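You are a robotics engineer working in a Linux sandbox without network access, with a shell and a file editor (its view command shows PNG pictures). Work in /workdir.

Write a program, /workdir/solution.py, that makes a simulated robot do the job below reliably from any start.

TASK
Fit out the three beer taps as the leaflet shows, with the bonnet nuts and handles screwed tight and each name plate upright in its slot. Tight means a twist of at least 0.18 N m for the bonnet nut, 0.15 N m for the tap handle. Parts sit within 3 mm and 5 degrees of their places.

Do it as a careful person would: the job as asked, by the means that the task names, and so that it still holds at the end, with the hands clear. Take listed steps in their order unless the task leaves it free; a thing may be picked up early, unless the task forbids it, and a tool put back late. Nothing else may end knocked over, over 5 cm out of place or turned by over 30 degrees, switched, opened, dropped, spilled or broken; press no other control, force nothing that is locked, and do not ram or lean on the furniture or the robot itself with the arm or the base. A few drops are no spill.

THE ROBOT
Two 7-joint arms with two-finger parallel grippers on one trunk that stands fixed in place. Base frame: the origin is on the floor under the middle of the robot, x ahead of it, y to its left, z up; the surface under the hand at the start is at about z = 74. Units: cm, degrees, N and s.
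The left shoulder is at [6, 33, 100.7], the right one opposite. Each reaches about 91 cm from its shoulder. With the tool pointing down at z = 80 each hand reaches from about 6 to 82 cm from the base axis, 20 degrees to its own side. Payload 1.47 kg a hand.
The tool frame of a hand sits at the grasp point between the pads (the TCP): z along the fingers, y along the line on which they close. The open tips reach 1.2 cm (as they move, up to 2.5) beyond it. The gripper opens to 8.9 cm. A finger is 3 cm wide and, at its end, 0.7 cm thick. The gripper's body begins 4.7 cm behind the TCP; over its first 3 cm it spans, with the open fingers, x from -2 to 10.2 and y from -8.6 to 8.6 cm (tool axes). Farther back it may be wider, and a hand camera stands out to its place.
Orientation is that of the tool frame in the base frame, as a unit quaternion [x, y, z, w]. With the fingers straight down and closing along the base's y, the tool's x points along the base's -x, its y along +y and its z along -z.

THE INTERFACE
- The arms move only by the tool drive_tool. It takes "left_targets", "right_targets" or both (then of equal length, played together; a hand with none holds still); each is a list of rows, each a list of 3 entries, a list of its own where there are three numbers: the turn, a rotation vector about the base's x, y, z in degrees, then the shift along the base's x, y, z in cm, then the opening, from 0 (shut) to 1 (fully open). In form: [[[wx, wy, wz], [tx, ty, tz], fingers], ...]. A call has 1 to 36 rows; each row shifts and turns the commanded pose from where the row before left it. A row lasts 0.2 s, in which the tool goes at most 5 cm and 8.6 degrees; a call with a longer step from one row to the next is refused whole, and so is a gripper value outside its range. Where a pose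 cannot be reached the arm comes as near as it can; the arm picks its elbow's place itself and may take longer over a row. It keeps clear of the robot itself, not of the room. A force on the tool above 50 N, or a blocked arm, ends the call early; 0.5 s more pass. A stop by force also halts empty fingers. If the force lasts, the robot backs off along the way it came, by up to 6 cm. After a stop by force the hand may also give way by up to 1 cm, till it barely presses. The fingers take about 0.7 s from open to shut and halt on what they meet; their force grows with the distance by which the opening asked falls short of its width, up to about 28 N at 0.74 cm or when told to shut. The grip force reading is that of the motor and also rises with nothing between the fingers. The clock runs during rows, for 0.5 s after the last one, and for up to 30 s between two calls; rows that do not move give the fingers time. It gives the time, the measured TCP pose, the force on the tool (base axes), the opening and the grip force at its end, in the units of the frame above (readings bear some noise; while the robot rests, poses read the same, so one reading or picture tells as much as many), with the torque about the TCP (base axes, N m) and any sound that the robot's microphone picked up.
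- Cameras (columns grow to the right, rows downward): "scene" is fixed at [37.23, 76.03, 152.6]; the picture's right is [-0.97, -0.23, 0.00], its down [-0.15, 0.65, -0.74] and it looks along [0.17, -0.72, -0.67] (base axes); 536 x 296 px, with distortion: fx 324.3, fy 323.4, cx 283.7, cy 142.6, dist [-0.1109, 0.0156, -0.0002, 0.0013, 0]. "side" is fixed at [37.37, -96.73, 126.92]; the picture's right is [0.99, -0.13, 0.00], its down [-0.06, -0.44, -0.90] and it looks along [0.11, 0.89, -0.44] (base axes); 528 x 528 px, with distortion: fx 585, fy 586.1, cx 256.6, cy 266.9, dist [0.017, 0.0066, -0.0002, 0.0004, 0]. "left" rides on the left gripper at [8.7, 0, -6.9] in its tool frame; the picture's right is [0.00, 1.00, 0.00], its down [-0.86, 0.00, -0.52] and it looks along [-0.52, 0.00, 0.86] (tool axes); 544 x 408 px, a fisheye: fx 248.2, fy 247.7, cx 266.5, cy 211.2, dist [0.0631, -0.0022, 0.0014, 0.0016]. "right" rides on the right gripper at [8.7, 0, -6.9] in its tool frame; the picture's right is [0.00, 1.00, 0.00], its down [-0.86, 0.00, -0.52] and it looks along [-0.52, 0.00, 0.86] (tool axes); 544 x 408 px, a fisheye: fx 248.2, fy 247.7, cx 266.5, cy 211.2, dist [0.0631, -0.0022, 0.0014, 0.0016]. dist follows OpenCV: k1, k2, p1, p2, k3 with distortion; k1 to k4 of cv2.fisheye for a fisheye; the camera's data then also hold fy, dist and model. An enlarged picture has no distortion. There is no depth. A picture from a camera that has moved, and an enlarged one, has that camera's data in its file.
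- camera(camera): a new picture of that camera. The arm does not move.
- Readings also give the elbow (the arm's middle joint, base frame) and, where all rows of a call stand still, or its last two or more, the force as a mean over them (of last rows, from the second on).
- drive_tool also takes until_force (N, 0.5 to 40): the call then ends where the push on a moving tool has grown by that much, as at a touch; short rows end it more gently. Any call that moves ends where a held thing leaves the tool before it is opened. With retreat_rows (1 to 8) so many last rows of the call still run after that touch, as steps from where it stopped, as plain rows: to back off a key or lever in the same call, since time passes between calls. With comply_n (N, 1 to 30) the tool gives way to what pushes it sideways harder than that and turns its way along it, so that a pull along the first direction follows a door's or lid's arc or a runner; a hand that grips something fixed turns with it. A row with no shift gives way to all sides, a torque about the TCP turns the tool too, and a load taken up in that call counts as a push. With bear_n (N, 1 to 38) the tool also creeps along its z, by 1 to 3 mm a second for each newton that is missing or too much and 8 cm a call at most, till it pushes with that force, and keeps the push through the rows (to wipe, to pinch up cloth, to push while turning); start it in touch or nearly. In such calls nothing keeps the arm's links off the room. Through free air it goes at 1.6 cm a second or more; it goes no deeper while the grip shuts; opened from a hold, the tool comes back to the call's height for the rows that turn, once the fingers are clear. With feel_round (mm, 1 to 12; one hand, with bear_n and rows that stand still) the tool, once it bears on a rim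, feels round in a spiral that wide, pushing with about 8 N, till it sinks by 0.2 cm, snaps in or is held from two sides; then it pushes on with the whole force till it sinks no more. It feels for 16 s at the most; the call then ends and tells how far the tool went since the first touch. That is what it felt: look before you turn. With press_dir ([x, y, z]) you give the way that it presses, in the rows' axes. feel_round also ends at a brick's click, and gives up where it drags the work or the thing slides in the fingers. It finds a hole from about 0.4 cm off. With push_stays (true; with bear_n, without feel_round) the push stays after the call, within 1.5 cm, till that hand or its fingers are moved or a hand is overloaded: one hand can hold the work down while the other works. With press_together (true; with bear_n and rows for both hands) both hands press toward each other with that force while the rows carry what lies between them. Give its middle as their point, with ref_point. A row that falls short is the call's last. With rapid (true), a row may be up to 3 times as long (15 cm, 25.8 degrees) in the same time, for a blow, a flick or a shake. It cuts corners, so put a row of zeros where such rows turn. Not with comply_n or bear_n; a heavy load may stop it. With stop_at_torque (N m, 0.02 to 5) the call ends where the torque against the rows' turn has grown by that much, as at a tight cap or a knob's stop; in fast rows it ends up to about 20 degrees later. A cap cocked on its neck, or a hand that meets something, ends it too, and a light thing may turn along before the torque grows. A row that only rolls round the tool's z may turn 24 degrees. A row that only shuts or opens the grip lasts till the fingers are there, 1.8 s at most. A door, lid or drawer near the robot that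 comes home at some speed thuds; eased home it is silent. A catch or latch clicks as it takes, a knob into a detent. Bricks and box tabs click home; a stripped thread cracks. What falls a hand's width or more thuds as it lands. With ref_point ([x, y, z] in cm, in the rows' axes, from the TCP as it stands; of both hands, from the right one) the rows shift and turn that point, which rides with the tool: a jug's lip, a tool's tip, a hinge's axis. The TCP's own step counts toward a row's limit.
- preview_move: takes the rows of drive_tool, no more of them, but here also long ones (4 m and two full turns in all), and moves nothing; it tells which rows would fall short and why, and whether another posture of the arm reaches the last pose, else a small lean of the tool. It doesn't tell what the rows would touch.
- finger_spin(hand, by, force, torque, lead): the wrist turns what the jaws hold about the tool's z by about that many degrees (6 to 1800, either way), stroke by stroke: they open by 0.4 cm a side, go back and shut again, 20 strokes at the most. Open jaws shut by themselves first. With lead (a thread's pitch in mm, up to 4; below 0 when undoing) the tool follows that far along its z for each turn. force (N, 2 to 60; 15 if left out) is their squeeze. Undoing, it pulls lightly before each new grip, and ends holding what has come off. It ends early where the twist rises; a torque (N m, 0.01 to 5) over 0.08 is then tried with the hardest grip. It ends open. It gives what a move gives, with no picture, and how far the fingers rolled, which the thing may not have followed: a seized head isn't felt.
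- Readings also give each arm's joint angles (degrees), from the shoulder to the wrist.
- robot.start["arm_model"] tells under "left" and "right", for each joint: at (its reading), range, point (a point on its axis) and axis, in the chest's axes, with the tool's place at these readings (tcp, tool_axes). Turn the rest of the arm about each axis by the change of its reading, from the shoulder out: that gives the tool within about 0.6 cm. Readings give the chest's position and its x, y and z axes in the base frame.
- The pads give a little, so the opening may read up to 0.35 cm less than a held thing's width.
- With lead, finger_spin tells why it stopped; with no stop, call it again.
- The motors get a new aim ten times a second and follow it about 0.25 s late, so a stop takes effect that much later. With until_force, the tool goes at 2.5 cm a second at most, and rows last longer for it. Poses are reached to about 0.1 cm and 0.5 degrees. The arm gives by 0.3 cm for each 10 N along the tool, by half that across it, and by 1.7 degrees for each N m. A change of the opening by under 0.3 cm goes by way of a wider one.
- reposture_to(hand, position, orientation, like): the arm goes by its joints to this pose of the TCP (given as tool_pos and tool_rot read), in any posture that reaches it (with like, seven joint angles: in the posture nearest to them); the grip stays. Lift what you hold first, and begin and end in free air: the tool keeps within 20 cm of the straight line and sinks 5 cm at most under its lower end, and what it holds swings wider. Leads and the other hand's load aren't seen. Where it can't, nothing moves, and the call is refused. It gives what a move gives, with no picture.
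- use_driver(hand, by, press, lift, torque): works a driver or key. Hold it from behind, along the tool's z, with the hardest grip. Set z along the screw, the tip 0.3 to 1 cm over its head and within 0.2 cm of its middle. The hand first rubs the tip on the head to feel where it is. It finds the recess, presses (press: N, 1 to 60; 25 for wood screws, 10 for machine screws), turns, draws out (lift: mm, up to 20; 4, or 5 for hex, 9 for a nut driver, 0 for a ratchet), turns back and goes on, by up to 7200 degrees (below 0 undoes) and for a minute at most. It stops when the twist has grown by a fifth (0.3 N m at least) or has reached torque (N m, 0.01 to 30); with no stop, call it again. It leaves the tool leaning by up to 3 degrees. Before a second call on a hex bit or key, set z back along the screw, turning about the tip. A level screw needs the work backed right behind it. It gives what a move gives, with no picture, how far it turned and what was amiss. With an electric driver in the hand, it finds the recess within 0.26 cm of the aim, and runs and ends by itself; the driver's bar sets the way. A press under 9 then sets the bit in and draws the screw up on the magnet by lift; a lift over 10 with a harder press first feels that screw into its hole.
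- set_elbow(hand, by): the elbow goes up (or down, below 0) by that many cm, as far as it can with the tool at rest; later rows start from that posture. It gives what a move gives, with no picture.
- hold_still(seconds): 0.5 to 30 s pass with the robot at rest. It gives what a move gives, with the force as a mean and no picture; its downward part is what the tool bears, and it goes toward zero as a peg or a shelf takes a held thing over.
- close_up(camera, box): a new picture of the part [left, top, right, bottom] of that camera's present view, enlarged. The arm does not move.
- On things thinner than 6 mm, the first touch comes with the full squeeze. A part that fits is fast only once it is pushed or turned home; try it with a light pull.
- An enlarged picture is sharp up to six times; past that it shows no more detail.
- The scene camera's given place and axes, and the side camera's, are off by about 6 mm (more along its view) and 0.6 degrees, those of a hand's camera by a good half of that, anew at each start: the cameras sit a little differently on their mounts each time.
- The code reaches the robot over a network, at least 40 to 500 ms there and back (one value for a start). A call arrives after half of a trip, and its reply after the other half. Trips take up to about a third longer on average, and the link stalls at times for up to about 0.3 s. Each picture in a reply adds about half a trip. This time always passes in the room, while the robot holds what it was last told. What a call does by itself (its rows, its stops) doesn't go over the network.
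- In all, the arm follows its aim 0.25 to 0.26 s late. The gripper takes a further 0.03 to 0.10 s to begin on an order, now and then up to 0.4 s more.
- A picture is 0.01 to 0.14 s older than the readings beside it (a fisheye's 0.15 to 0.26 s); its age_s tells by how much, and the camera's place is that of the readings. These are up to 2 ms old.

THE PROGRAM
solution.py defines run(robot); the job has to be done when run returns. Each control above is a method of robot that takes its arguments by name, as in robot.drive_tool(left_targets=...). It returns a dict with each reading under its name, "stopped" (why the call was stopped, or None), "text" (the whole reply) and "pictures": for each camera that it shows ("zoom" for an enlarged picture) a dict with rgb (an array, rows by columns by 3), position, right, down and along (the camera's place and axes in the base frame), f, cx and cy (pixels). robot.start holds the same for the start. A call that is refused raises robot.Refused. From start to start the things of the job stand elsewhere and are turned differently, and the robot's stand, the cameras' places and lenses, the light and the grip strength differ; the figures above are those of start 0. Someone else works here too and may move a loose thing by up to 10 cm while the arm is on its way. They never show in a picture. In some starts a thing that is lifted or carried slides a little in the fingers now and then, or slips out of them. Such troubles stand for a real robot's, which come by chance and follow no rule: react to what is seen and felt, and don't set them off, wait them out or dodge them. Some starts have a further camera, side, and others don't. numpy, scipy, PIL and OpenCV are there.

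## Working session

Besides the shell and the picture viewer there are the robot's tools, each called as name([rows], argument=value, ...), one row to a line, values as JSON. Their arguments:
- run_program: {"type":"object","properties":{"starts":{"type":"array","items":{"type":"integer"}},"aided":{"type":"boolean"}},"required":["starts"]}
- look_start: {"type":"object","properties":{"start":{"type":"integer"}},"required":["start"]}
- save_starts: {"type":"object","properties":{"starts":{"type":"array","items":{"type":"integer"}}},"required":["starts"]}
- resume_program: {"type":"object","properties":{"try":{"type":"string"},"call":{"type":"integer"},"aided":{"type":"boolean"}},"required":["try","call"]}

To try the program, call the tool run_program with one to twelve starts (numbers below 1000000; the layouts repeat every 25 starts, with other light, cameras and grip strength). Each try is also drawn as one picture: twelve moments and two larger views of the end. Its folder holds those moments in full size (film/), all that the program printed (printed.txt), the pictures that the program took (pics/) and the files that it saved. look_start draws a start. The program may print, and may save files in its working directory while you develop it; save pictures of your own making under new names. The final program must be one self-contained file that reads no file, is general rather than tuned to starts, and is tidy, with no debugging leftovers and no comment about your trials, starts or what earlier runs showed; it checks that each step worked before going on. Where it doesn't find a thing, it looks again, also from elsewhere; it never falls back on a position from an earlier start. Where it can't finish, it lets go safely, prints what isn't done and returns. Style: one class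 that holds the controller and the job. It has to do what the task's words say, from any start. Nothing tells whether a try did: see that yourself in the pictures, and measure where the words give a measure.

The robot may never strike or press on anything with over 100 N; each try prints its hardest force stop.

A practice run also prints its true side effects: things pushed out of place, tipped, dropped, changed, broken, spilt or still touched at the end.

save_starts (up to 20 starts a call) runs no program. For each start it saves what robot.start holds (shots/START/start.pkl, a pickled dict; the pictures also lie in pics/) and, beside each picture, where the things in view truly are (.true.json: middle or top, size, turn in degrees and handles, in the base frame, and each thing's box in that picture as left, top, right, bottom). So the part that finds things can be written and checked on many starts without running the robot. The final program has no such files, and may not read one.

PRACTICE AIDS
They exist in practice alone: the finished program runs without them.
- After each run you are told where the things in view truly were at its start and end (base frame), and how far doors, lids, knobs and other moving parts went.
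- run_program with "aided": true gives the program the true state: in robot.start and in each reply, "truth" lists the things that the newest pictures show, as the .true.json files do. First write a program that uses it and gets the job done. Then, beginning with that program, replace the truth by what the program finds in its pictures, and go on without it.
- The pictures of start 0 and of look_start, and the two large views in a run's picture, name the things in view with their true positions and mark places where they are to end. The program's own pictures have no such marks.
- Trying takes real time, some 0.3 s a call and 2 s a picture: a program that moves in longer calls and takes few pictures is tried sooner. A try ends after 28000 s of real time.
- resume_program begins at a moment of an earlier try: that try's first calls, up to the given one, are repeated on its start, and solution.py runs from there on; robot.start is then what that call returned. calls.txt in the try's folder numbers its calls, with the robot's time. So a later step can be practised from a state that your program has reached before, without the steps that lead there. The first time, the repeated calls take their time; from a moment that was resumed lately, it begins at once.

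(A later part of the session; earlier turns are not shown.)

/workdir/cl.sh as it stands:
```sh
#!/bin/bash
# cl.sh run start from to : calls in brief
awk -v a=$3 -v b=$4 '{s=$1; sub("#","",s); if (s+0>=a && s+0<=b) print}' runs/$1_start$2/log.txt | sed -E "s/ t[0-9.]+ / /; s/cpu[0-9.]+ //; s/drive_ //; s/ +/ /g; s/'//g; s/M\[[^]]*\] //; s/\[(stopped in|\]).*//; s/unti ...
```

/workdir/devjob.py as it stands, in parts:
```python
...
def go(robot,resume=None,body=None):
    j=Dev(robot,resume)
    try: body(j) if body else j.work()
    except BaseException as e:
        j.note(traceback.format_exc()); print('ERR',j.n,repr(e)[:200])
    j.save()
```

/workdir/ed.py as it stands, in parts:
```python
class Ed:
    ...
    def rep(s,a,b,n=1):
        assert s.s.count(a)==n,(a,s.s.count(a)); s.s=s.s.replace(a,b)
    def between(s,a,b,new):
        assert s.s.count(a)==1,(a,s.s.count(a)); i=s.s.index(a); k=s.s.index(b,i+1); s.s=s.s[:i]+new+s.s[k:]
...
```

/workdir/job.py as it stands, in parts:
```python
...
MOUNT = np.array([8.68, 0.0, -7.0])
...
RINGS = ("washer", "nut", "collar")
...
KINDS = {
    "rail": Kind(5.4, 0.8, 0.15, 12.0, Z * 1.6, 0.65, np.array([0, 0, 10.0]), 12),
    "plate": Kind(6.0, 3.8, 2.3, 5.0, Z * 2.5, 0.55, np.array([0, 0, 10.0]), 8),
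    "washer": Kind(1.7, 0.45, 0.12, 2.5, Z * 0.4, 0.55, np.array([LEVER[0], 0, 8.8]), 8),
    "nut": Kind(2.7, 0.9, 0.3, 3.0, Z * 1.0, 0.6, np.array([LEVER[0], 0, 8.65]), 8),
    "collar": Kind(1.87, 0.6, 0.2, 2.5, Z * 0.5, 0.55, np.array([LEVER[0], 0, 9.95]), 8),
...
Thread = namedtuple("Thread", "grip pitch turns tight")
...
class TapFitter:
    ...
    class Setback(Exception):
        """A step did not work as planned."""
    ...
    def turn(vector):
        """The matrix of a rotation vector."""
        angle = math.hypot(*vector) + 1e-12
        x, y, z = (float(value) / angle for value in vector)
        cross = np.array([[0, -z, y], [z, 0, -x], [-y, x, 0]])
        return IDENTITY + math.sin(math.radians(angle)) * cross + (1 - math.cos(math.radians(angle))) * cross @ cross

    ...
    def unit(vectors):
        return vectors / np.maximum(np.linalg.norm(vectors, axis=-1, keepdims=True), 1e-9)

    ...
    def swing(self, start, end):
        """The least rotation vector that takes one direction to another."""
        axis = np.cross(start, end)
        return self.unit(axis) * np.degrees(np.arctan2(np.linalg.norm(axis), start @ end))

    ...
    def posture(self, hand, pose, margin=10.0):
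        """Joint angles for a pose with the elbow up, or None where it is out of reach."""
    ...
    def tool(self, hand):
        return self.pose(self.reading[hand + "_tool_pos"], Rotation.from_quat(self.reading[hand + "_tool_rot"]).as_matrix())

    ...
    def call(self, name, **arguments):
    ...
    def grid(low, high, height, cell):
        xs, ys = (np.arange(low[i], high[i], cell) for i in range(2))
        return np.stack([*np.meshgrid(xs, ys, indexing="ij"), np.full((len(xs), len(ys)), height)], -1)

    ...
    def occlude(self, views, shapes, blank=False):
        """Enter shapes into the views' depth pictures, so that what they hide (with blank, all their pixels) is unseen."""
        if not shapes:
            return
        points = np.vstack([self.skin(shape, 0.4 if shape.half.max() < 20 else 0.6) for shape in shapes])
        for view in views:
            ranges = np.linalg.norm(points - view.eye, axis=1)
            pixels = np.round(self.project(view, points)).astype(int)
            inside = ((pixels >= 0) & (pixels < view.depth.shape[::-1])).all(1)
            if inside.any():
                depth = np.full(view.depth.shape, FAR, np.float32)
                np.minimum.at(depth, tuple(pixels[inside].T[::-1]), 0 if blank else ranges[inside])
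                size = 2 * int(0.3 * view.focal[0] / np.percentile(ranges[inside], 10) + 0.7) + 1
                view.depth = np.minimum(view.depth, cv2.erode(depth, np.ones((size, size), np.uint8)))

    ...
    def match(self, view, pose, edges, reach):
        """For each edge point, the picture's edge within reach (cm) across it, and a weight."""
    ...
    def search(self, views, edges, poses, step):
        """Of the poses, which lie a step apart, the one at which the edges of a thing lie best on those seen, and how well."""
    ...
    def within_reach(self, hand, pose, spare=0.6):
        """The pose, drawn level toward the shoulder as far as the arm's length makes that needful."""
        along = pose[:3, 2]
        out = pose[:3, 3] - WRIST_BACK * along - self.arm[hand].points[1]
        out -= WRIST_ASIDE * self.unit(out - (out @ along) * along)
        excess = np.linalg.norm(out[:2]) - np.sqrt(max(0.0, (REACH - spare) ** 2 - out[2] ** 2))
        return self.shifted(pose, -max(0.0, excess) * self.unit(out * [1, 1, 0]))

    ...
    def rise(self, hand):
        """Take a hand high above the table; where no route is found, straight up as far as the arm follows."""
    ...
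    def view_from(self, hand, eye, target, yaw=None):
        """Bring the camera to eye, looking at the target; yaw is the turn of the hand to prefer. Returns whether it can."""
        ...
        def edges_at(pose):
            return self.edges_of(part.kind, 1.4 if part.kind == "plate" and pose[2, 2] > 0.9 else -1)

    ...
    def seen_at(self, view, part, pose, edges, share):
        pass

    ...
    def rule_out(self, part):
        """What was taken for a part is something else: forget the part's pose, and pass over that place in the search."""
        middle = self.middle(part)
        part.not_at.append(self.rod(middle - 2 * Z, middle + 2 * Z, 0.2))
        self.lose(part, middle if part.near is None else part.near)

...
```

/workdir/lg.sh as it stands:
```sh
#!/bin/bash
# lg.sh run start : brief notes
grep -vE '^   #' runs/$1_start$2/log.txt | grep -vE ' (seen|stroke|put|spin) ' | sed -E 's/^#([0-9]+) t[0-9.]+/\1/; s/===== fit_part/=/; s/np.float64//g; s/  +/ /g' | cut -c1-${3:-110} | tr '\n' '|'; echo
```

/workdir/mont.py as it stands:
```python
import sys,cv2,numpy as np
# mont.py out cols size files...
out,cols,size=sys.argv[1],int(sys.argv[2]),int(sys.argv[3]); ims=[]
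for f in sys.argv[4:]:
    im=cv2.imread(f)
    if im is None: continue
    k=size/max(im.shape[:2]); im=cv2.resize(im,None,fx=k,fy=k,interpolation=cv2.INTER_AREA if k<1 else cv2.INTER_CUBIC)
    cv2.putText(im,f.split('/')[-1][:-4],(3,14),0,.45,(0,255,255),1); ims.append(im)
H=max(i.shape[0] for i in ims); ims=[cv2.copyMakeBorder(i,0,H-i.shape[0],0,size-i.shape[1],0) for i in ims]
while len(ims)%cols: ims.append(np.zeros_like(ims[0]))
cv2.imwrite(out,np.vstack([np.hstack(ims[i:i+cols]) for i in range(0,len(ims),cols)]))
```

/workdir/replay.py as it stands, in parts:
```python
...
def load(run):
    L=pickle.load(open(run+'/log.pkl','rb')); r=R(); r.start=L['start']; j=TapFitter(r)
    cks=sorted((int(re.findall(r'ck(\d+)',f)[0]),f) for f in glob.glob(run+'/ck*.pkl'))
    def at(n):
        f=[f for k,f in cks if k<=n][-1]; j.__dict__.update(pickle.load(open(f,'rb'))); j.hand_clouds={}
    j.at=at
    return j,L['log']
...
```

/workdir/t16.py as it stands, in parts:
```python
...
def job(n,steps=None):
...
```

```bash
cd /workdir
./cl.sh 028 54 143 166 150; echo; ./cl.sh 028 59 180 200 150
```

```text
 #143 l rows22 {uf: 4} rel[-7.76 0.02 11.52] z[-0. 0. -1.] op1.65 F[0.1, 1.2, 1.3] j[ 35 31 -3 93 2 56 121] SR 22 : the force on the tool changed by a
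#143 put washer [ 0.14 -0.04 0.02]
 #144 l rows1 rel[-7.76 0.02 11.51] z[-0. 0. -1.] op2.76 F[-0.2, 0.0, 0.2] j[ 35 31 -3 93 2 56 121] 
 #145 l rows4 rel[-7.94 -0.01 16.55] z[ 0. 0. -1.] op2.76 F[0.5, 0.0, -0.4] j[ 35 28 -3 90 2 62 121] 
#146 seen washer 0.97 moved [ 0.19 -0.02 0.17] [-0.4 0.25 -0. ] true None
#146 ===== fit_part washer blue
 #147 l rows25 rel[-10.88 19.81 6.7 ] z[ 0.71 -0.41 -0.58] op2.76 F[0.7, 0.3, 0.1] j[ 24 12 -13 142 147 32 -160] 
#148 seen washer 1.00 moved [-0.06 0.08 0. ] [ 0. -0. -0.] true None
 #149 l rows4 {uf: 6} rel[-10.02 19.01 5.39] z[ 0.71 -0.41 -0.57] op2.76 F[0.2, -0.6, 0.2] j[ 24 16 -13 140 149 34 -162] 
 #150 l rows9 {uf: 6} rel[-6.92 17.31 3.22] z[ 0.71 -0.41 -0.57] op2.76 F[0.2, -0.5, 0.0] j[ 25 24 -12 132 151 35 -161] 
 #151 l rows2 {uf: 6} rel[-6.52 17.24 2.95] z[ 0.71 -0.41 -0.58] op2.76 F[0.2, 0.0, 0.3] j[ 27 25 -14 131 151 34 -160] 
 #152 l rows1 {uf: 6} rel[-6.47 17.15 2.89] z[ 0.71 -0.41 -0.57] op2.76 F[-0.3, 0.4, -0.7] j[ 26 25 -14 132 151 35 -160] 
 #153 l rows1 rel[-6.46 17.15 2.89] z[ 0.71 -0.41 -0.57] op2.24 F[-0.2, 0.3, 0.5] j[ 26 25 -14 132 151 35 -160] 
 #154 l rows6 {uf: 2.5} rel[-6.45 17.14 2.68] z[ 0.71 -0.41 -0.57] op2.24 F[0.5, 1.2, -0.3] j[ 26 26 -14 132 151 36 -160] SR 3 : the force on the tool
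 #155 l rows1 rel[-6.45 17.14 2.69] z[ 0.71 -0.41 -0.57] op1.67 F[-1.1, -0.8, -1.2] j[ 26 26 -14 132 151 36 -160] 
 #156 l rows4 {uf: 12} rel[-6.45 17. 6.79] z[ 0.71 -0.41 -0.57] op1.67 F[0.4, -0.6, 0.2] j[ 27 19 -14 132 148 30 -157] 
#156 SETBACK no free way for the left arm
 #157 l rows4 {uf: 12} rel[-6.49 16.99 10.74] z[ 0.71 -0.41 -0.57] op1.67 F[-0.1, 0.7, -0.7] j[ 27 13 -13 133 143 24 -152] 
 #158 l rows19 rel[-20.89 0.64 5.56] z[ 0.71 -0.41 -0.57] op1.67 F[-0.4, 0.1, 0.2] j[ -56 -52 111 141 168 28 -113] 
#159 seen washer held 1.00 moved [ 0.03 -0.01 0.02] [-1.52 -2.63 0. ] true None
 #160 l rows1 {uf: 6} rel[-20.93 0.53 5.71] z[ 0.71 -0.41 -0.57] op1.67 F[-1.1, -0.4, 0.0] j[ -56 -52 111 141 168 28 -113] 
 #161 l rows13 {uf: 3} rel[-20.84 0.61 2.68] z[ 0.71 -0.41 -0.57] op1.67 F[0.7, -0.2, 0.1] j[ -59 -56 116 140 172 31 -113] SR 13 : the force on the to
 #162 l rows1 rel[-20.88 0.53 2.67] z[ 0.71 -0.41 -0.57] op2.79 F[-0.3, 0.2, 0.4] j[ -59 -56 116 140 172 31 -113] 
 #163 l rows4 rel[-24.5 2.7 5.43] z[ 0.71 -0.41 -0.57] op2.79 F[0.1, 0.4, 0.4] j[ -47 -52 108 148 171 29 -112] 
 #164 l rows8 rel[-22.58 4.17 7.87] z[ 0.03 -0.35 -0.94] op2.79 F[1.1, -0.5, 0.9] j[-79 -18 112 138 61 38 -42] 

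 #180 l rows1 {uf: 6} rel[-18.68 29.85 2.72] z[ 0. 0. -1.] op2.77 F[-0.1, 0.3, 0.0] j[ 72 -40 -89 158 -65 46 40] 
 #181 l rows1 rel[-18.67 29.85 2.71] z[ 0. 0. -1.] op1.69 F[0.1, 0.0, 0.1] j[ 72 -40 -89 158 -65 46 40] 
 #182 l rows4 {uf: 12} rel[-18.7 29.82 6.74] z[ 0. 0. -1.] op1.69 F[0.9, 0.2, -0.2] j[ 64 -45 -76 158 -58 54 37] 
 #183 l rows12 rel[-8.03 9.91 17.18] z[ 0. 0. -1.] op1.69 F[-0.2, 0.3, 0.0] j[110 -19 -83 128 -23 57 40] 
#184 seen washer held 0.93 moved [-0.07 -0.09 0.13] [-0.03 1.78 0. ] true None
 #185 l rows1 {uf: 6} rel[-7.94 10.02 17.18] z[ 0. 0. -1.] op1.69 F[-0.3, 0.4, 0.0] j[110 -19 -84 128 -23 57 40] 
 #186 l rows22 {uf: 4} rel[-7.89 10.07 15.68] z[ 0. 0. -1.] op1.69 F[0.8, -0.1, -1.1] j[114 -18 -88 129 -22 54 40] SR 8 : the force on the tool change
 #187 l rows4 {bear_n: 8, feel_round: 3} rel[-7.97 10.02 14.87] z[ 0. -0. -1.] op1.69 F[-0.5, 0.2, -0.1] j[115 -18 -90 130 -23 52 40] SR 4 : it sank a
#187 put washer [-0.05 0. 3.36]
 #188 l rows5 {uf: 15} rel[-7.98 10.03 17.28] z[ 0. -0. -1.] op1.69 F[0.4, -0.2, 0.0] j[109 -18 -83 128 -22 56 39] 
 #189 l rows3 rel[-7.94 10.06 17.13] z[ 0. -0. -1.] op1.69 F[0.5, -0.8, 0.1] j[110 -18 -83 128 -22 56 39] 
#190 seen washer held 0.88 moved [-0. -0.1 0.36] [ 0.05 10.61 -0.03] true None
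#190 SETBACK no free way for the left arm
 #191 l rows4 {uf: 12} rel[-7.85 10.01 21.22] z[ 0. -0. -1.] op1.69 F[-0.4, -0.4, -0.3] j[103 -20 -75 124 -22 63 39] 
 #192 l rows36 {uf: 3} rel[-7.97 10.01 15. ] z[ 0. -0. -1.] op1.69 F[-0.4, -0.1, -0.5] j[115 -17 -90 130 -22 52 39] SR 14 : the force on the tool chan
 #193 l rows1 rel[-7.96 10.01 15. ] z[ 0. -0. -1.] op2.81 F[0.5, -0.3, 0.4] j[115 -17 -90 130 -22 52 39] 
 #194 l rows4 rel[-7.97 10. 20.04] z[ 0. -0. -1.] op2.81 F[-0.2, -0.1, 0.4] j[104 -19 -76 125 -21 61 39] 
 #195 l rows36 rel[-13.48 4.42 12.48] z[ 0.75 0.35 -0.55] op2.81 F[0.5, 0.0, -0.4] j[ 155 -12 -97 145 -83 69 -153] 
 #196 l rows1 rel[-13.46 4.42 12.49] z[ 0.75 0.35 -0.55] op2.81 F[-0.8, 0.6, -1.0] j[ 155 -12 -97 145 -83 69 -153] 
#198 seen washer 0.96 moved [-0.09 -0.06 0.16] [ 0.09 -0.45 -0. ] true None
#198 ===== fit_part washer green
 #199 l rows6 rel[-13.59 4.48 27.25] z[ 0.75 0.35 -0.55] op2.81 F[0.8, 0.0, -0.4] j[ 122 -33 -53 140 -79 93 -172] 
 #200 repost l rows0 rel[-13.64 4.45 27.28] z[ 0. 0. -1.] op2.81 F[0.5, 0.5, 0.6] j[ 33 -12 0 122 0 70 123] 
```

```bash
cd /workdir && ./cl.sh 028 54 392 412 130 | grep -E '^#|op0|op1\.|op-'; echo; ./cl.sh 028 56 160 179 130 | grep -E '^#|op0|op1\.|op-';echo; ./cl.sh 028 70 138 160 130 | grep -E '^#|op0|op1\.|op-'
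```

```text
#397 seen collar 0.01 moved [1.2 0.43 0.92] [-116.4 20.53 116.41] true None
#397 seen collar 0.01 moved [1.2 0.43 0.92] [-116.4 20.53 116.41] true None
#411 seen collar 0.97 moved [-0.11 0.08 -0.01] [-0. 0. -0.01] true None
#411 seen collar 0.97 moved [-0.11 0.08 -0.01] [-0. 0. -0.01] true None
#411 SETBACK the collar was not between the fingers

#164 seen nut 0.01 moved [ 1.49 -0. 1.3 ] [ 87.95 54.97 -87.93] true None
#164 seen nut 0.01 moved [ 1.49 -0. 1.3 ] [ 87.95 54.97 -87.93] true None
#178 seen nut 0.91 moved [-0.14 0.09 0.02] [-0.02 0.01 -0.01] true None
#178 seen nut 0.91 moved [-0.14 0.09 0.02] [-0.02 0.01 -0.01] true None
#178 SETBACK the nut was not between the fingers

#145 seen washer 0.00 moved [1.22 0.09 0.79] [ 96.07 47.03 -96.07] true None
#145 seen washer 0.00 moved [1.22 0.09 0.79] [ 96.07 47.03 -96.07] true None
#159 seen washer 1.00 moved [-0.12 -0.21 -0. ] [0. 0. 0.] true None
#159 seen washer 1.00 moved [-0.12 -0.21 -0. ] [0. 0. 0.] true None
#159 SETBACK the washer was not between the fingers
```

```bash
cd /workdir && cat > flips.py <<'E'
import re,glob,sys
for f in sorted(sum([glob.glob(f'runs/{r}_*/log.txt') for r in sys.argv[1:]],[])):
    last={};out=[];nref=0;fl=0
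    for l in open(f):
        m=re.match(r'   #(\d+) \S+ \S+ (\w+) ([lr]) .* j\[(.*?)\]',l)
        if 'REFUSED' in l: nref+=1
        if m:
            j=list(map(int,m[4].split())); p=last.get(m[3])
            if m[2]=='repost' and p and p[5]<-10: out.append((m[1],p[2],p[4],p[5],'->',j[5]))
            if j[5]<-10 and (not p or p[5]>=-10): fl+=1
            last[m[3]]=j
    print(f[5:-8],'flips',fl,'refused',nref,out)
E
python3 flips.py 026 028 | cut -c1-260
```

```text
026_start10 flips 9 refused 0 [('147', -38, -120, -54, '->', 81), ('218', -88, -108, -65, '->', 82), ('260', -22, -122, -55, '->', 82), ('754', -132, -34, -16, '->', 82)]
026_start12 flips 0 refused 1 []
026_start13 flips 8 refused 0 [('311', 36, -147, -52, '->', 83), ('361', 137, 107, -75, '->', 82), ('380', 46, -147, -51, '->', 82), ('397', 136, 107, -76, '->', 81), ('415', 46, -147, -52, '->', 82), ('432', 135, 107, -75, '->', 81), ('451', 43, -146, -52, '-
026_start16 flips 2 refused 0 [('117', 124, 92, -64, '->', 81)]
026_start22 flips 8 refused 0 [('123', 3, 112, -34, '->', 72), ('152', -5, -163, -92, '->', 75), ('170', -78, 130, -49, '->', 82)]
026_start24 flips 5 refused 0 [('112', -18, 57, -41, '->', 82)]
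026_start3 flips 3 refused 0 [('267', 2, 139, -64, '->', 81)]
026_start7 flips 0 refused 0 []
028_start50 flips 0 refused 0 []
028_start52 flips 0 refused 0 []
028_start54 flips 1 refused 0 [('171', 127, 132, -59, '->', 81)]
028_start56 flips 0 refused 0 []
028_start58 flips 0 refused 0 []
028_start59 flips 0 refused 0 []
028_start61 flips 0 refused 0 []
028_start65 flips 3 refused 30 [('716', 33, 153, -50, '->', 81)]
028_start67 flips 0 refused 0 []
028_start70 flips 0 refused 0 []
028_start71 flips 0 refused 0 []
028_start73 flips 0 refused 0 []
```

```bash
cd /workdir && cat > st2.py <<'E'
import re,glob,sys,collections
S=collections.defaultdict(list)
for f in sorted(sum([glob.glob(f'runs/{r}_*/log.txt') for r in sys.argv[1:]],[])):
    L=[l for l in open(f) if not l.startswith('   #')]
    for a,l,b in zip(L,L[1:],L[2:]+['']):
        m=re.match(r'#(\d+) t\S+ seen (\w+)  ([\d.]+) moved.* true (.*)',l)
        if not m or l==b or ' put ' in a or ' spin ' in a or 'TESTED' in a: continue
        S[m[2],'insp' if l==a else 'hover'].append((float(m[3]),f[7]+':'+f[14:-8]+'#'+m[1]))
for k in sorted(S):
    v=sorted(x for x in S[k] if x[0]>.3); print(k,len(v),'med',v[len(v)//2][0],'low',' '.join(f'{a}({b})' for a,b in v[:8] if a<.86))
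E
python3 st2.py 026 028; ./lg.sh 028 58 70 | cut -c1-300; d=runs/028_start58/ov; python3 mont.py m.png 3 400 $d/0069* $d/0072* runs/028_start67/ov/0398*
```

```text
('collar', 'hover') 57 med 0.99 low 
('collar', 'insp') 12 med 0.99 low 0.65(8:73#44)
('handle', 'hover') 81 med 0.96 low 0.37(6:7#471) 0.74(8:65#460) 0.74(8:65#604) 0.77(8:65#507) 0.77(8:65#556) 0.78(8:59#529) 0.8(6:10#172) 0.8(8:65#657)
('handle', 'insp') 27 med 0.97 low 
('nut', 'hover') 87 med 0.87 low 0.36(6:16#400) 0.47(6:10#498) 0.53(6:10#658) 0.53(6:16#359) 0.57(6:10#710) 0.64(6:10#615) 0.75(6:13#574) 0.77(6:22#392)
('nut', 'insp') 48 med 0.87 low 0.31(6:22#696) 0.37(6:22#681) 0.39(6:22#773) 0.44(6:22#649) 0.45(6:22#735) 0.68(6:13#326) 0.74(6:7#314) 0.76(6:22#476)
('plate', 'hover') 76 med 0.98 low 0.6(6:10#421) 0.6(6:24#131)
('plate', 'insp') 19 med 0.97 low 
('rail', 'hover') 21 med 1.0 low 
('rail', 'insp') 5 med 0.99 low 
('washer', 'hover') 65 med 1.0 low 0.78(6:3#178)
('washer', 'insp') 19 med 1.0 low 0.64(6:22#292)
38 = rail None|54 free handle [-12.5 5.5 4.75]|90 = plate green|106 = plate blue|121 = plate red|136 = washer red|152 = washer green|166 = washer blue|190 = nut red|245 = nut green|297 = nut blue|351 = collar red|366 = collar green|380 = collar blue|393 = handle red|436 = handle green|480 = handle b
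```

View /workdir/m.png

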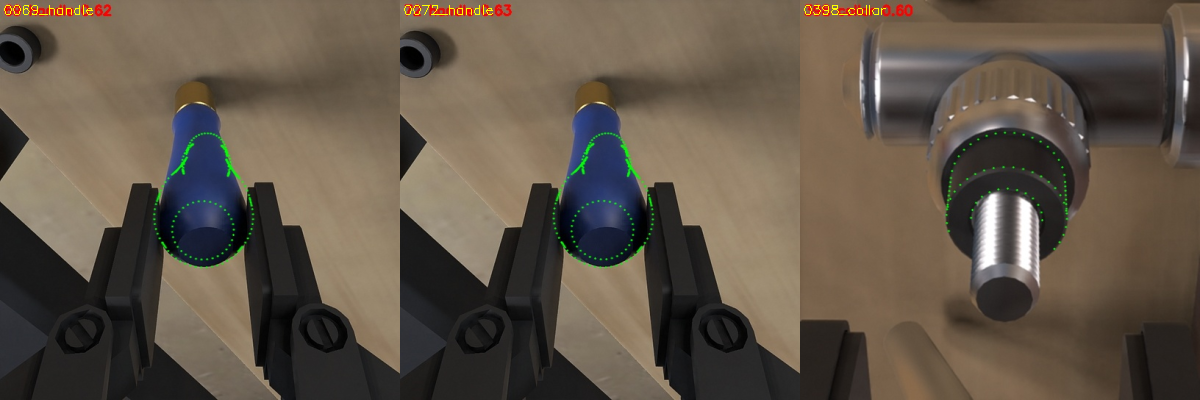

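```bash
cd /workdir && ./cl.sh 028 58 54 90 165
```

```text
#54 seen rail 1.00 moved [ 0.04 0.08 -0.06] [ 0.01 -0.19 0.03] true None
#54 free handle [-12.5 5.5 4.75]
 #55 l rows13 rel[-13.8 3.52 16.32] z[-0. 0.13 -0.99] op6.56 F[0.1, 0.3, -0.5] j[-19 2 47 126 -9 57 52] 
 #58 l rows8 rel[-19.93 3.73 13.69] z[ 0.55 0.06 -0.83] op6.56 F[0.5, -0.2, -0.3] j[-16 -32 59 165 8 10 78] 
#60 seen handle 0.95 moved [-0.05 0.19 0.07] [0.03 0.03 0.03] true None
#60 seen handle 0.95 moved [-0.05 0.19 0.07] [0.03 0.03 0.03] true None
 #61 l rows7 rel[-12.45 5.72 15.48] z[ 0. 0. -1.] op3.84 F[0.6, -0.7, 0.0] j[-29 0 50 129 0 50 82] 
#62 seen handle 0.96 moved [ 0.01 -0.01 -0.02] [-0.05 -0.02 0.02] true None
 #63 l rows6 {uf: 6} rel[-12.6 5.67 12.95] z[-0. 0. -1.] op3.84 F[0.7, 0.6, 0.1] j[-28 4 50 131 -4 46 84] 
 #64 l rows8 {uf: 6} rel[-12.44 5.67 9. ] z[-0. 0. -1.] op3.84 F[0.0, 0.1, -0.7] j[-25 11 47 133 -12 41 91] 
 #65 l rows1 {uf: 6} rel[-12.52 5.67 8.5 ] z[-0. 0. -1.] op3.84 F[-0.3, 0.1, -0.7] j[-25 11 46 133 -13 40 91] 
 #66 l rows1 rel[-12.52 5.65 8.52] z[ 0.01 -0. -1. ] op2.69 F[-0.4, -0.3, 1.0] j[-25 11 47 134 -13 39 91] 
 #67 l rows4 {uf: 12} rel[-12.51 5.63 12.61] z[ 0.01 -0. -1. ] op2.68 F[0.0, -0.5, -0.4] j[-27 4 49 132 -4 45 85] 
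 #68 l rows7 rel[-22.99 -12.13 11.44] z[-0.01 0. -1. ] op2.68 F[0.7, 0.7, -0.9] j[ -8 13 57 128 -15 46 119] 
#69 seen handle held 0.62 moved [-1.08 -2.05 -1.13] [-18.95 10.28 0.11] true None
#69 SETBACK the handle is not seen in the fingers
 #70 l rows4 {uf: 12} rel[-23.04 -12.09 15.39] z[-0.01 0. -1. ] op2.68 F[-0.2, 0.4, -0.6] j[-11 6 60 126 -7 52 113] 
 #71 l rows3 rel[-22.98 -12. 11.44] z[-0. 0. -1.] op2.68 F[-0.3, 0.4, -0.9] j[ -8 12 57 128 -15 46 119] 
#72 seen handle held 0.63 moved [-1.02 -2.08 -1.1 ] [-19.24 10.12 -0.12] true None
 #73 l rows23 {uf: 3} rel[-22.95 -12.08 10.89] z[ 0. 0. -1.] op2.68 F[-0.4, 1.8, 1.6] j[ -7 14 56 128 -16 45 120] SR 3 : the force on the tool changed by as much as 
 #74 l rows1 rel[-22.88 -12. 10.89] z[ 0. 0. -1.] op3.86 F[0.5, -0.4, 0.4] j[ -7 13 56 128 -16 45 120] 
 #75 l rows4 rel[-22.96 -12.07 15.93] z[ 0. 0. -1.] op3.86 F[1.1, 0.7, -1.0] j[-10 5 59 126 -6 52 112] 
 #76 l rows15 rel[-25.74 41.07 31.92] z[ 0. 0. -1.] op3.86 F[0.5, 0.1, -0.2] j[-26 -28 -6 128 -3 80 29] 
 #77 r rows17 rel[-36.55 -0.02 21.75] z[ 0.38 -0.47 -0.79] op8.89 F[-0.3, -0.3, 0.8] j[ 69 22 16 94 -30 95 156] [right hand out of reach, approached as far as the ar
 #79 r rows5 rel[-37.35 -13.3 22.76] z[ 0.43 -0.13 -0.89] op8.89 F[0.3, 0.0, -0.2] j[ 66 -24 11 142 -25 64 148] 
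 #81 r rows6 rel[-24.18 -13.27 27.49] z[ 0.1 -0.15 -0.98] op8.89 F[-0.4, 0.1, -0.9] j[ 57 -7 -6 117 -11 74 117] 
 #83 r rows6 rel[-24.46 1.33 26.02] z[ 0.12 -0.46 -0.88] op8.89 F[-0.4, 0.5, -0.4] j[ 67 34 -2 66 -17 103 120] 
 #85 r rows5 rel[-22.64 -6.67 15.43] z[-0.15 -0.31 -0.94] op8.89 F[0.6, -0.8, 0.4] j[ 54 23 -2 97 -4 80 110] 
 #88 r rows7 rel[-28.89 -5.04 12.8 ] z[ 0.43 -0.46 -0.78] op8.89 F[0.5, 0.1, -0.1] j[ 75 20 -2 112 -34 74 154] 
#90 seen handle 0.91 moved [ 0.16 -0.23 0.06] [0.06 0.13 0. ] true None
#90 seen handle 0.91 moved [ 0.16 -0.23 0.06] [0.06 0.13 0. ] true None
#90 ===== fit_part plate green
```

```bash
cd /workdir && cat ed.py && cat > e.py <<'E'
from ed import Ed
with Ed() as e:
    e.rep('''# reach, the radius of a close look, the point to watch while it is held, the share of its edges that a picture has to
# bear out, where its foot is put, and the push for that.
Kind = namedtuple("Kind", "width hold floor view watch sure seat push")''','''# reach, the radius of a close look, the point to watch while it is held, the share of its edges that a picture has to
# bear out while it is loose and once it is seated, where its foot is put, and the push for that.
Kind = namedtuple("Kind", "width hold floor view watch sure seated seat push")''')
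    e.rep('Z * 1.6, 0.65, np','Z * 1.6, 0.65, 0.65, np')
    e.rep('Z * 2.5, 0.55, np','Z * 2.5, 0.55, 0.55, np')
    e.rep('Z * 0.4, 0.55, np','Z * 0.4, 0.6, 0.55, np')
    e.rep('Z * 1.0, 0.6, np','Z * 1.0, 0.6, 0.6, np')
    e.rep('Z * 0.5, 0.55, np','Z * 0.5, 0.72, 0.55, np')
    e.rep('Z * 4.5, 0.68, np','Z * 4.5, 0.68, 0.68, np')
    e.rep('return share > KINDS[part.kind].sure and np','return share > KINDS[part.kind].seated and np')
    # tightness
    e.rep('''        for _ in range(5):
            if not tight:
                reply = self.call("finger_spin", hand=hand, by=360, force=15, torque=thread.tight + 0.1, lead=10 * thread.pitch)''',
'''        for force, margin in TIGHTENING:
            if not tight:
                reply = self.call("finger_spin", hand=hand, by=360, force=force, torque=thread.tight + margin, lead=10 * thread.pitch)''')
    e.rep('''"handle": Thread(8.5, 0.155, 4.1, 0.15)}
''','''"handle": Thread(8.5, 0.155, 4.1, 0.15)}
# The squeeze and the twist over and above that, for one try after the other: a weak grip slips before the higher ones.
TIGHTENING = [(15, 0.1), (60, 0.08), (60, 0.05), (60, 0.04), (60, 0.04), (60, 0.03)]
''')
    # held search
    e.rep('''        shifts = self.grid((-1.6, -1.6), (1.61, 1.61), 0, 0.13).reshape(-1, 3)[:, [0, 2, 1]] @ tool[:3, :3].T
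''','''        reach = 1.6 if part.kind in RINGS else 2.8
        shifts = self.grid([-reach] * 2, [reach] * 2, 0, 0.13).reshape(-1, 3)[:, [0, 2, 1]] @ tool[:3, :3].T
''')
    e.rep('Z * 0.5 * (self.load[hand] is part and not target.seat)','Z * 0.9 * (self.load[hand] is part and not target.seat)')
    # end-on
    e.rep('''        return [(cost + 4 * max(0, 1 - gap / 1.2) ** 2, pose) for cost, pose, gap, clear in zip(costs, poses, gaps, own)
                if gap > 0.12 and clear > 0.1]
''','''        return [(cost + 4 * max(0, 1 - gap / 1.2) ** 2 + 5 * self.end_on(part, pose), pose)
                for cost, pose, gap, clear in zip(costs, poses, gaps, own) if gap > 0.12 and clear > 0.1]

    def end_on(self, part, grasp):
        """Whether the camera would look along a handle so held, and not see how it leans."""
        return part.kind == "handle" and abs(self.unit(grasp[:3, :3] @ MOUNT) @ part.pose[:3, 2]) > 0.92
''')
    # no way
    e.rep('''        if plan is None:
            raise self.Setback("there is no way to take the %s" % part.kind)''','''        if plan is None:
            part.inspected, part.failed = False, []
            if part.kind in RINGS:
                self.rule_out(part)
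            raise self.Setback("there is no way to take the %s" % part.kind)''')
    e.between('''        self.rise(hand)
        high = self.tool(hand)
        if goal is None:''','''    def view_from(''','''        self.rise(hand)
        high, part = self.tool(hand), self.load[hand]
        axes = high[:3, :3] if part is not None and part.kind == "rail" else self.turn(self.swing(high[:3, 2], -Z)) @ high[:3, :3]
        plain = [self.pose(high[:3, 3], self.turn(Z * yaw) @ axes) for yaw in (0, 45, -45, 90, -90, 135, -135, 180)]
        if goal is None:
            return self.swing_to_any(hand, plain, 20)
        poses = [self.pose([x, goal[1, 3], z], goal[:3, :3]) for z in (106, 102) for x in (46, 52, 40)]
        return self.swing_to_any(hand, poses, 10) or self.swing_to_any(hand, plain, 20) and self.swing_to_any(hand, poses, 10)

    def swing_to_any(self, hand, poses, margin):
        """From high up, go by the joints to the first of the poses that the arm takes on. Returns whether there was one."""
        for pose in poses if self.tool(hand)[2, 3] > 99 else []:
            pose = self.within_reach(hand, pose)
            like = self.posture(hand, pose, margin)
            if like is not None:
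                with contextlib.suppress(self.Setback):
                    self.call("reposture_to", hand=hand, position=pose[:3, 3].tolist(),
                              orientation=Rotation.from_matrix(pose[:3, :3]).as_quat().tolist(), like=like.tolist())
                    return True
        return False

''')
E
python3 e.py && sed -n '/def reposture/,/def view_from/p' job.py | head -40
cat > build.py <<'E'
# job.py -> final.py without development hooks
import re,sys
s=open('job.py').read()
for name in ('note','seen_at','tested'):
    s,n=re.subn(r'    def %s\(self[^\n]*\n        pass\n\n'%name,'',s); assert n==1,name
s=s.replace('        for view in views:\n            self.seen_at(view, part, pose, edges_at(pose), share)\n','')
s=re.sub(r'(?m)^ +self\.(note|seen_at|tested)\(.*\)\n','',s)
s=re.sub(r'(?m)^ +part\.score = score\n','',s)
assert not re.search(r'self\.(note|seen_at|tested)\b',s)
compile(s,'final.py','exec'); open('final.py','w').write(s); print(len(s.split('\n')),'lines; longest',max(map(len,s.split('\n'))))
E
python3 build.py; python3 -m pyflakes final.py 2>&1 | head; cat t16.py
```

```text
class Ed:
    def __init__(s,f='/workdir/job.py'): s.f=f; s.s=open(f).read()
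    def rep(s,a,b,n=1):
        assert s.s.count(a)==n,(a,s.s.count(a)); s.s=s.s.replace(a,b)
    def between(s,a,b,new):
        assert s.s.count(a)==1,(a,s.s.count(a)); i=s.s.index(a); k=s.s.index(b,i+1); s.s=s.s[:i]+new+s.s[k:]
    def __enter__(s): return s
    def __exit__(s,t,*a):
        if t is None: compile(s.s,s.f,'exec'); open(s.f,'w').write(s.s)
    def reposture(self, hand, goal=None):
        """High above the table, bring the arm into its plain posture with the elbow up, turned for a goal if one is given.

        Returns whether that could be done."""
        self.rise(hand)
        high, part = self.tool(hand), self.load[hand]
        axes = high[:3, :3] if part is not None and part.kind == "rail" else self.turn(self.swing(high[:3, 2], -Z)) @ high[:3, :3]
        plain = [self.pose(high[:3, 3], self.turn(Z * yaw) @ axes) for yaw in (0, 45, -45, 90, -90, 135, -135, 180)]
        if goal is None:
            return self.swing_to_any(hand, plain, 20)
        poses = [self.pose([x, goal[1, 3], z], goal[:3, :3]) for z in (106, 102) for x in (46, 52, 40)]
        return self.swing_to_any(hand, poses, 10) or self.swing_to_any(hand, plain, 20) and self.swing_to_any(hand, poses, 10)

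    def swing_to_any(self, hand, poses, margin):
        """From high up, go by the joints to the first of the poses that the arm takes on. Returns whether there was one."""
        for pose in poses if self.tool(hand)[2, 3] > 99 else []:
            pose = self.within_reach(hand, pose)
            like = self.posture(hand, pose, margin)
            if like is not None:
                with contextlib.suppress(self.Setback):
                    self.call("reposture_to", hand=hand, position=pose[:3, 3].tolist(),
                              orientation=Rotation.from_matrix(pose[:3, :3]).as_quat().tolist(), like=like.tolist())
                    return True
        return False

    def view_from(self, hand, eye, target, yaw=None):
1972 lines; longest 146
python3.13: No module named pyflakes
from world import *
import sys,traceback
class S(Sim):
    def drag(s,part):
        t=time.time(); r0=rel(s,part); ok=Sim.drag(s,part); s.note('drag',ok,'->',rel(s,part)); return ok
    def withdraw(s,part):
        ok=Sim.withdraw(s,part); s.note('withdraw',ok,'->',rel(s,part)); return ok
    def put_down(s,hand,target):
        p=s.load[hand]; Sim.put_down(s,hand,target); s.note('down',p.kind,rel(s,p))
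    def note(s,*w):
        if w[0] not in('touch',): Sim.note(s,*w)
    def put_on(s,hand,target):
        part=s.load[hand]; seated=s.bring(hand,target); s.creep(hand,seated); part.pose=target.poses[0]; s.let_go(hand)
    def screw(s,part,entry):
        top=part.pose[:3,3]+Z*THREADS[part.kind].grip; h=s.come_over(top,KINDS[part.kind].width+SLACK); part.pose=s.shifted(part.pose,-.65*Z)
    def survey(s):
        for h in HANDS: s.park(h)
def job(n,steps=None):
    j=world(n,S); t0=time.time(); st=j.steps(); j.steps=lambda:st[:steps]
    nt=j.note; cnt=[0]
    def note(*w):
        nt(*w); cnt[0]+=w[0]=='SETBACK'
        if cnt[0]>2: raise KeyboardInterrupt
    j.note=note
    try: j.work()
    except KeyboardInterrupt: pass
    print(n,f'{time.time()-t0:.0f}s sim {j.robot.clock:.0f}',' | '.join(j.notes).replace('array',''),flush=True); return j
if __name__=='__main__':
    for n in [int(a) for a in sys.argv[1:]] or STARTS: job(n)
```

```bash
cd /workdir && cp job.py job_v6.py && (timeout 560 python3 t16.py 15 7 > a.txt 2>&1 & timeout 560 python3 t16.py 1 10 > b.txt 2>&1; wait; cat a.txt b.txt | cut -c1-700)
```

```text
15 32s sim 508 free handle [ 8.25 23.9   1.2 ] | down handle [-17. -21.] | R | R | R
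7 36s sim 468 free handle [-8.95  6.6   4.7 ] | R | down handle [-26.   0.] | R | R
1 34s sim 490 free handle [ 4.15 21.5   1.3 ] | R | down handle [-14.  21.] | free washer [-12.85   9.7    0.4 ] | drag True -> [-17.2  10.9] | R
10 137s sim 796 free handle [ 2.75 18.7   4.7 ] | down handle [-26.   6.] | free handle [ 4.75 49.5   1.2 ] | down handle [-20.  30.] | free rail [-6.65  5.9   0.8 ] | drag False -> [-6.7  5.9] | withdraw False -> [-6.7  5.9] | blockers [('nut', ([-17.,  -2.,   1.])), ('washer', ([-18.,  22.,   0.])), ('collar', ([-19.,  16.,   0.]))] | down nut [-14. -36.] | down washer [-26. -36.] | down collar [-26. -30.] | free rail [-6.65  5.9   0.8 ] | drag False -> [-6.7  5.9] | R | withdraw True -> [-17.3   7.6] | R | free handle [-6.75 29.8   2.1 ] | R | down handle [-23.  18.] | R
```

```bash
cd /workdir && cat > wrap.py <<'E'
import sys; sys.path.insert(0,'/workdir')
from devjob import *
def run(robot): go(robot)
E
cp wrap.py solution.py
```

```text
(no output)
```

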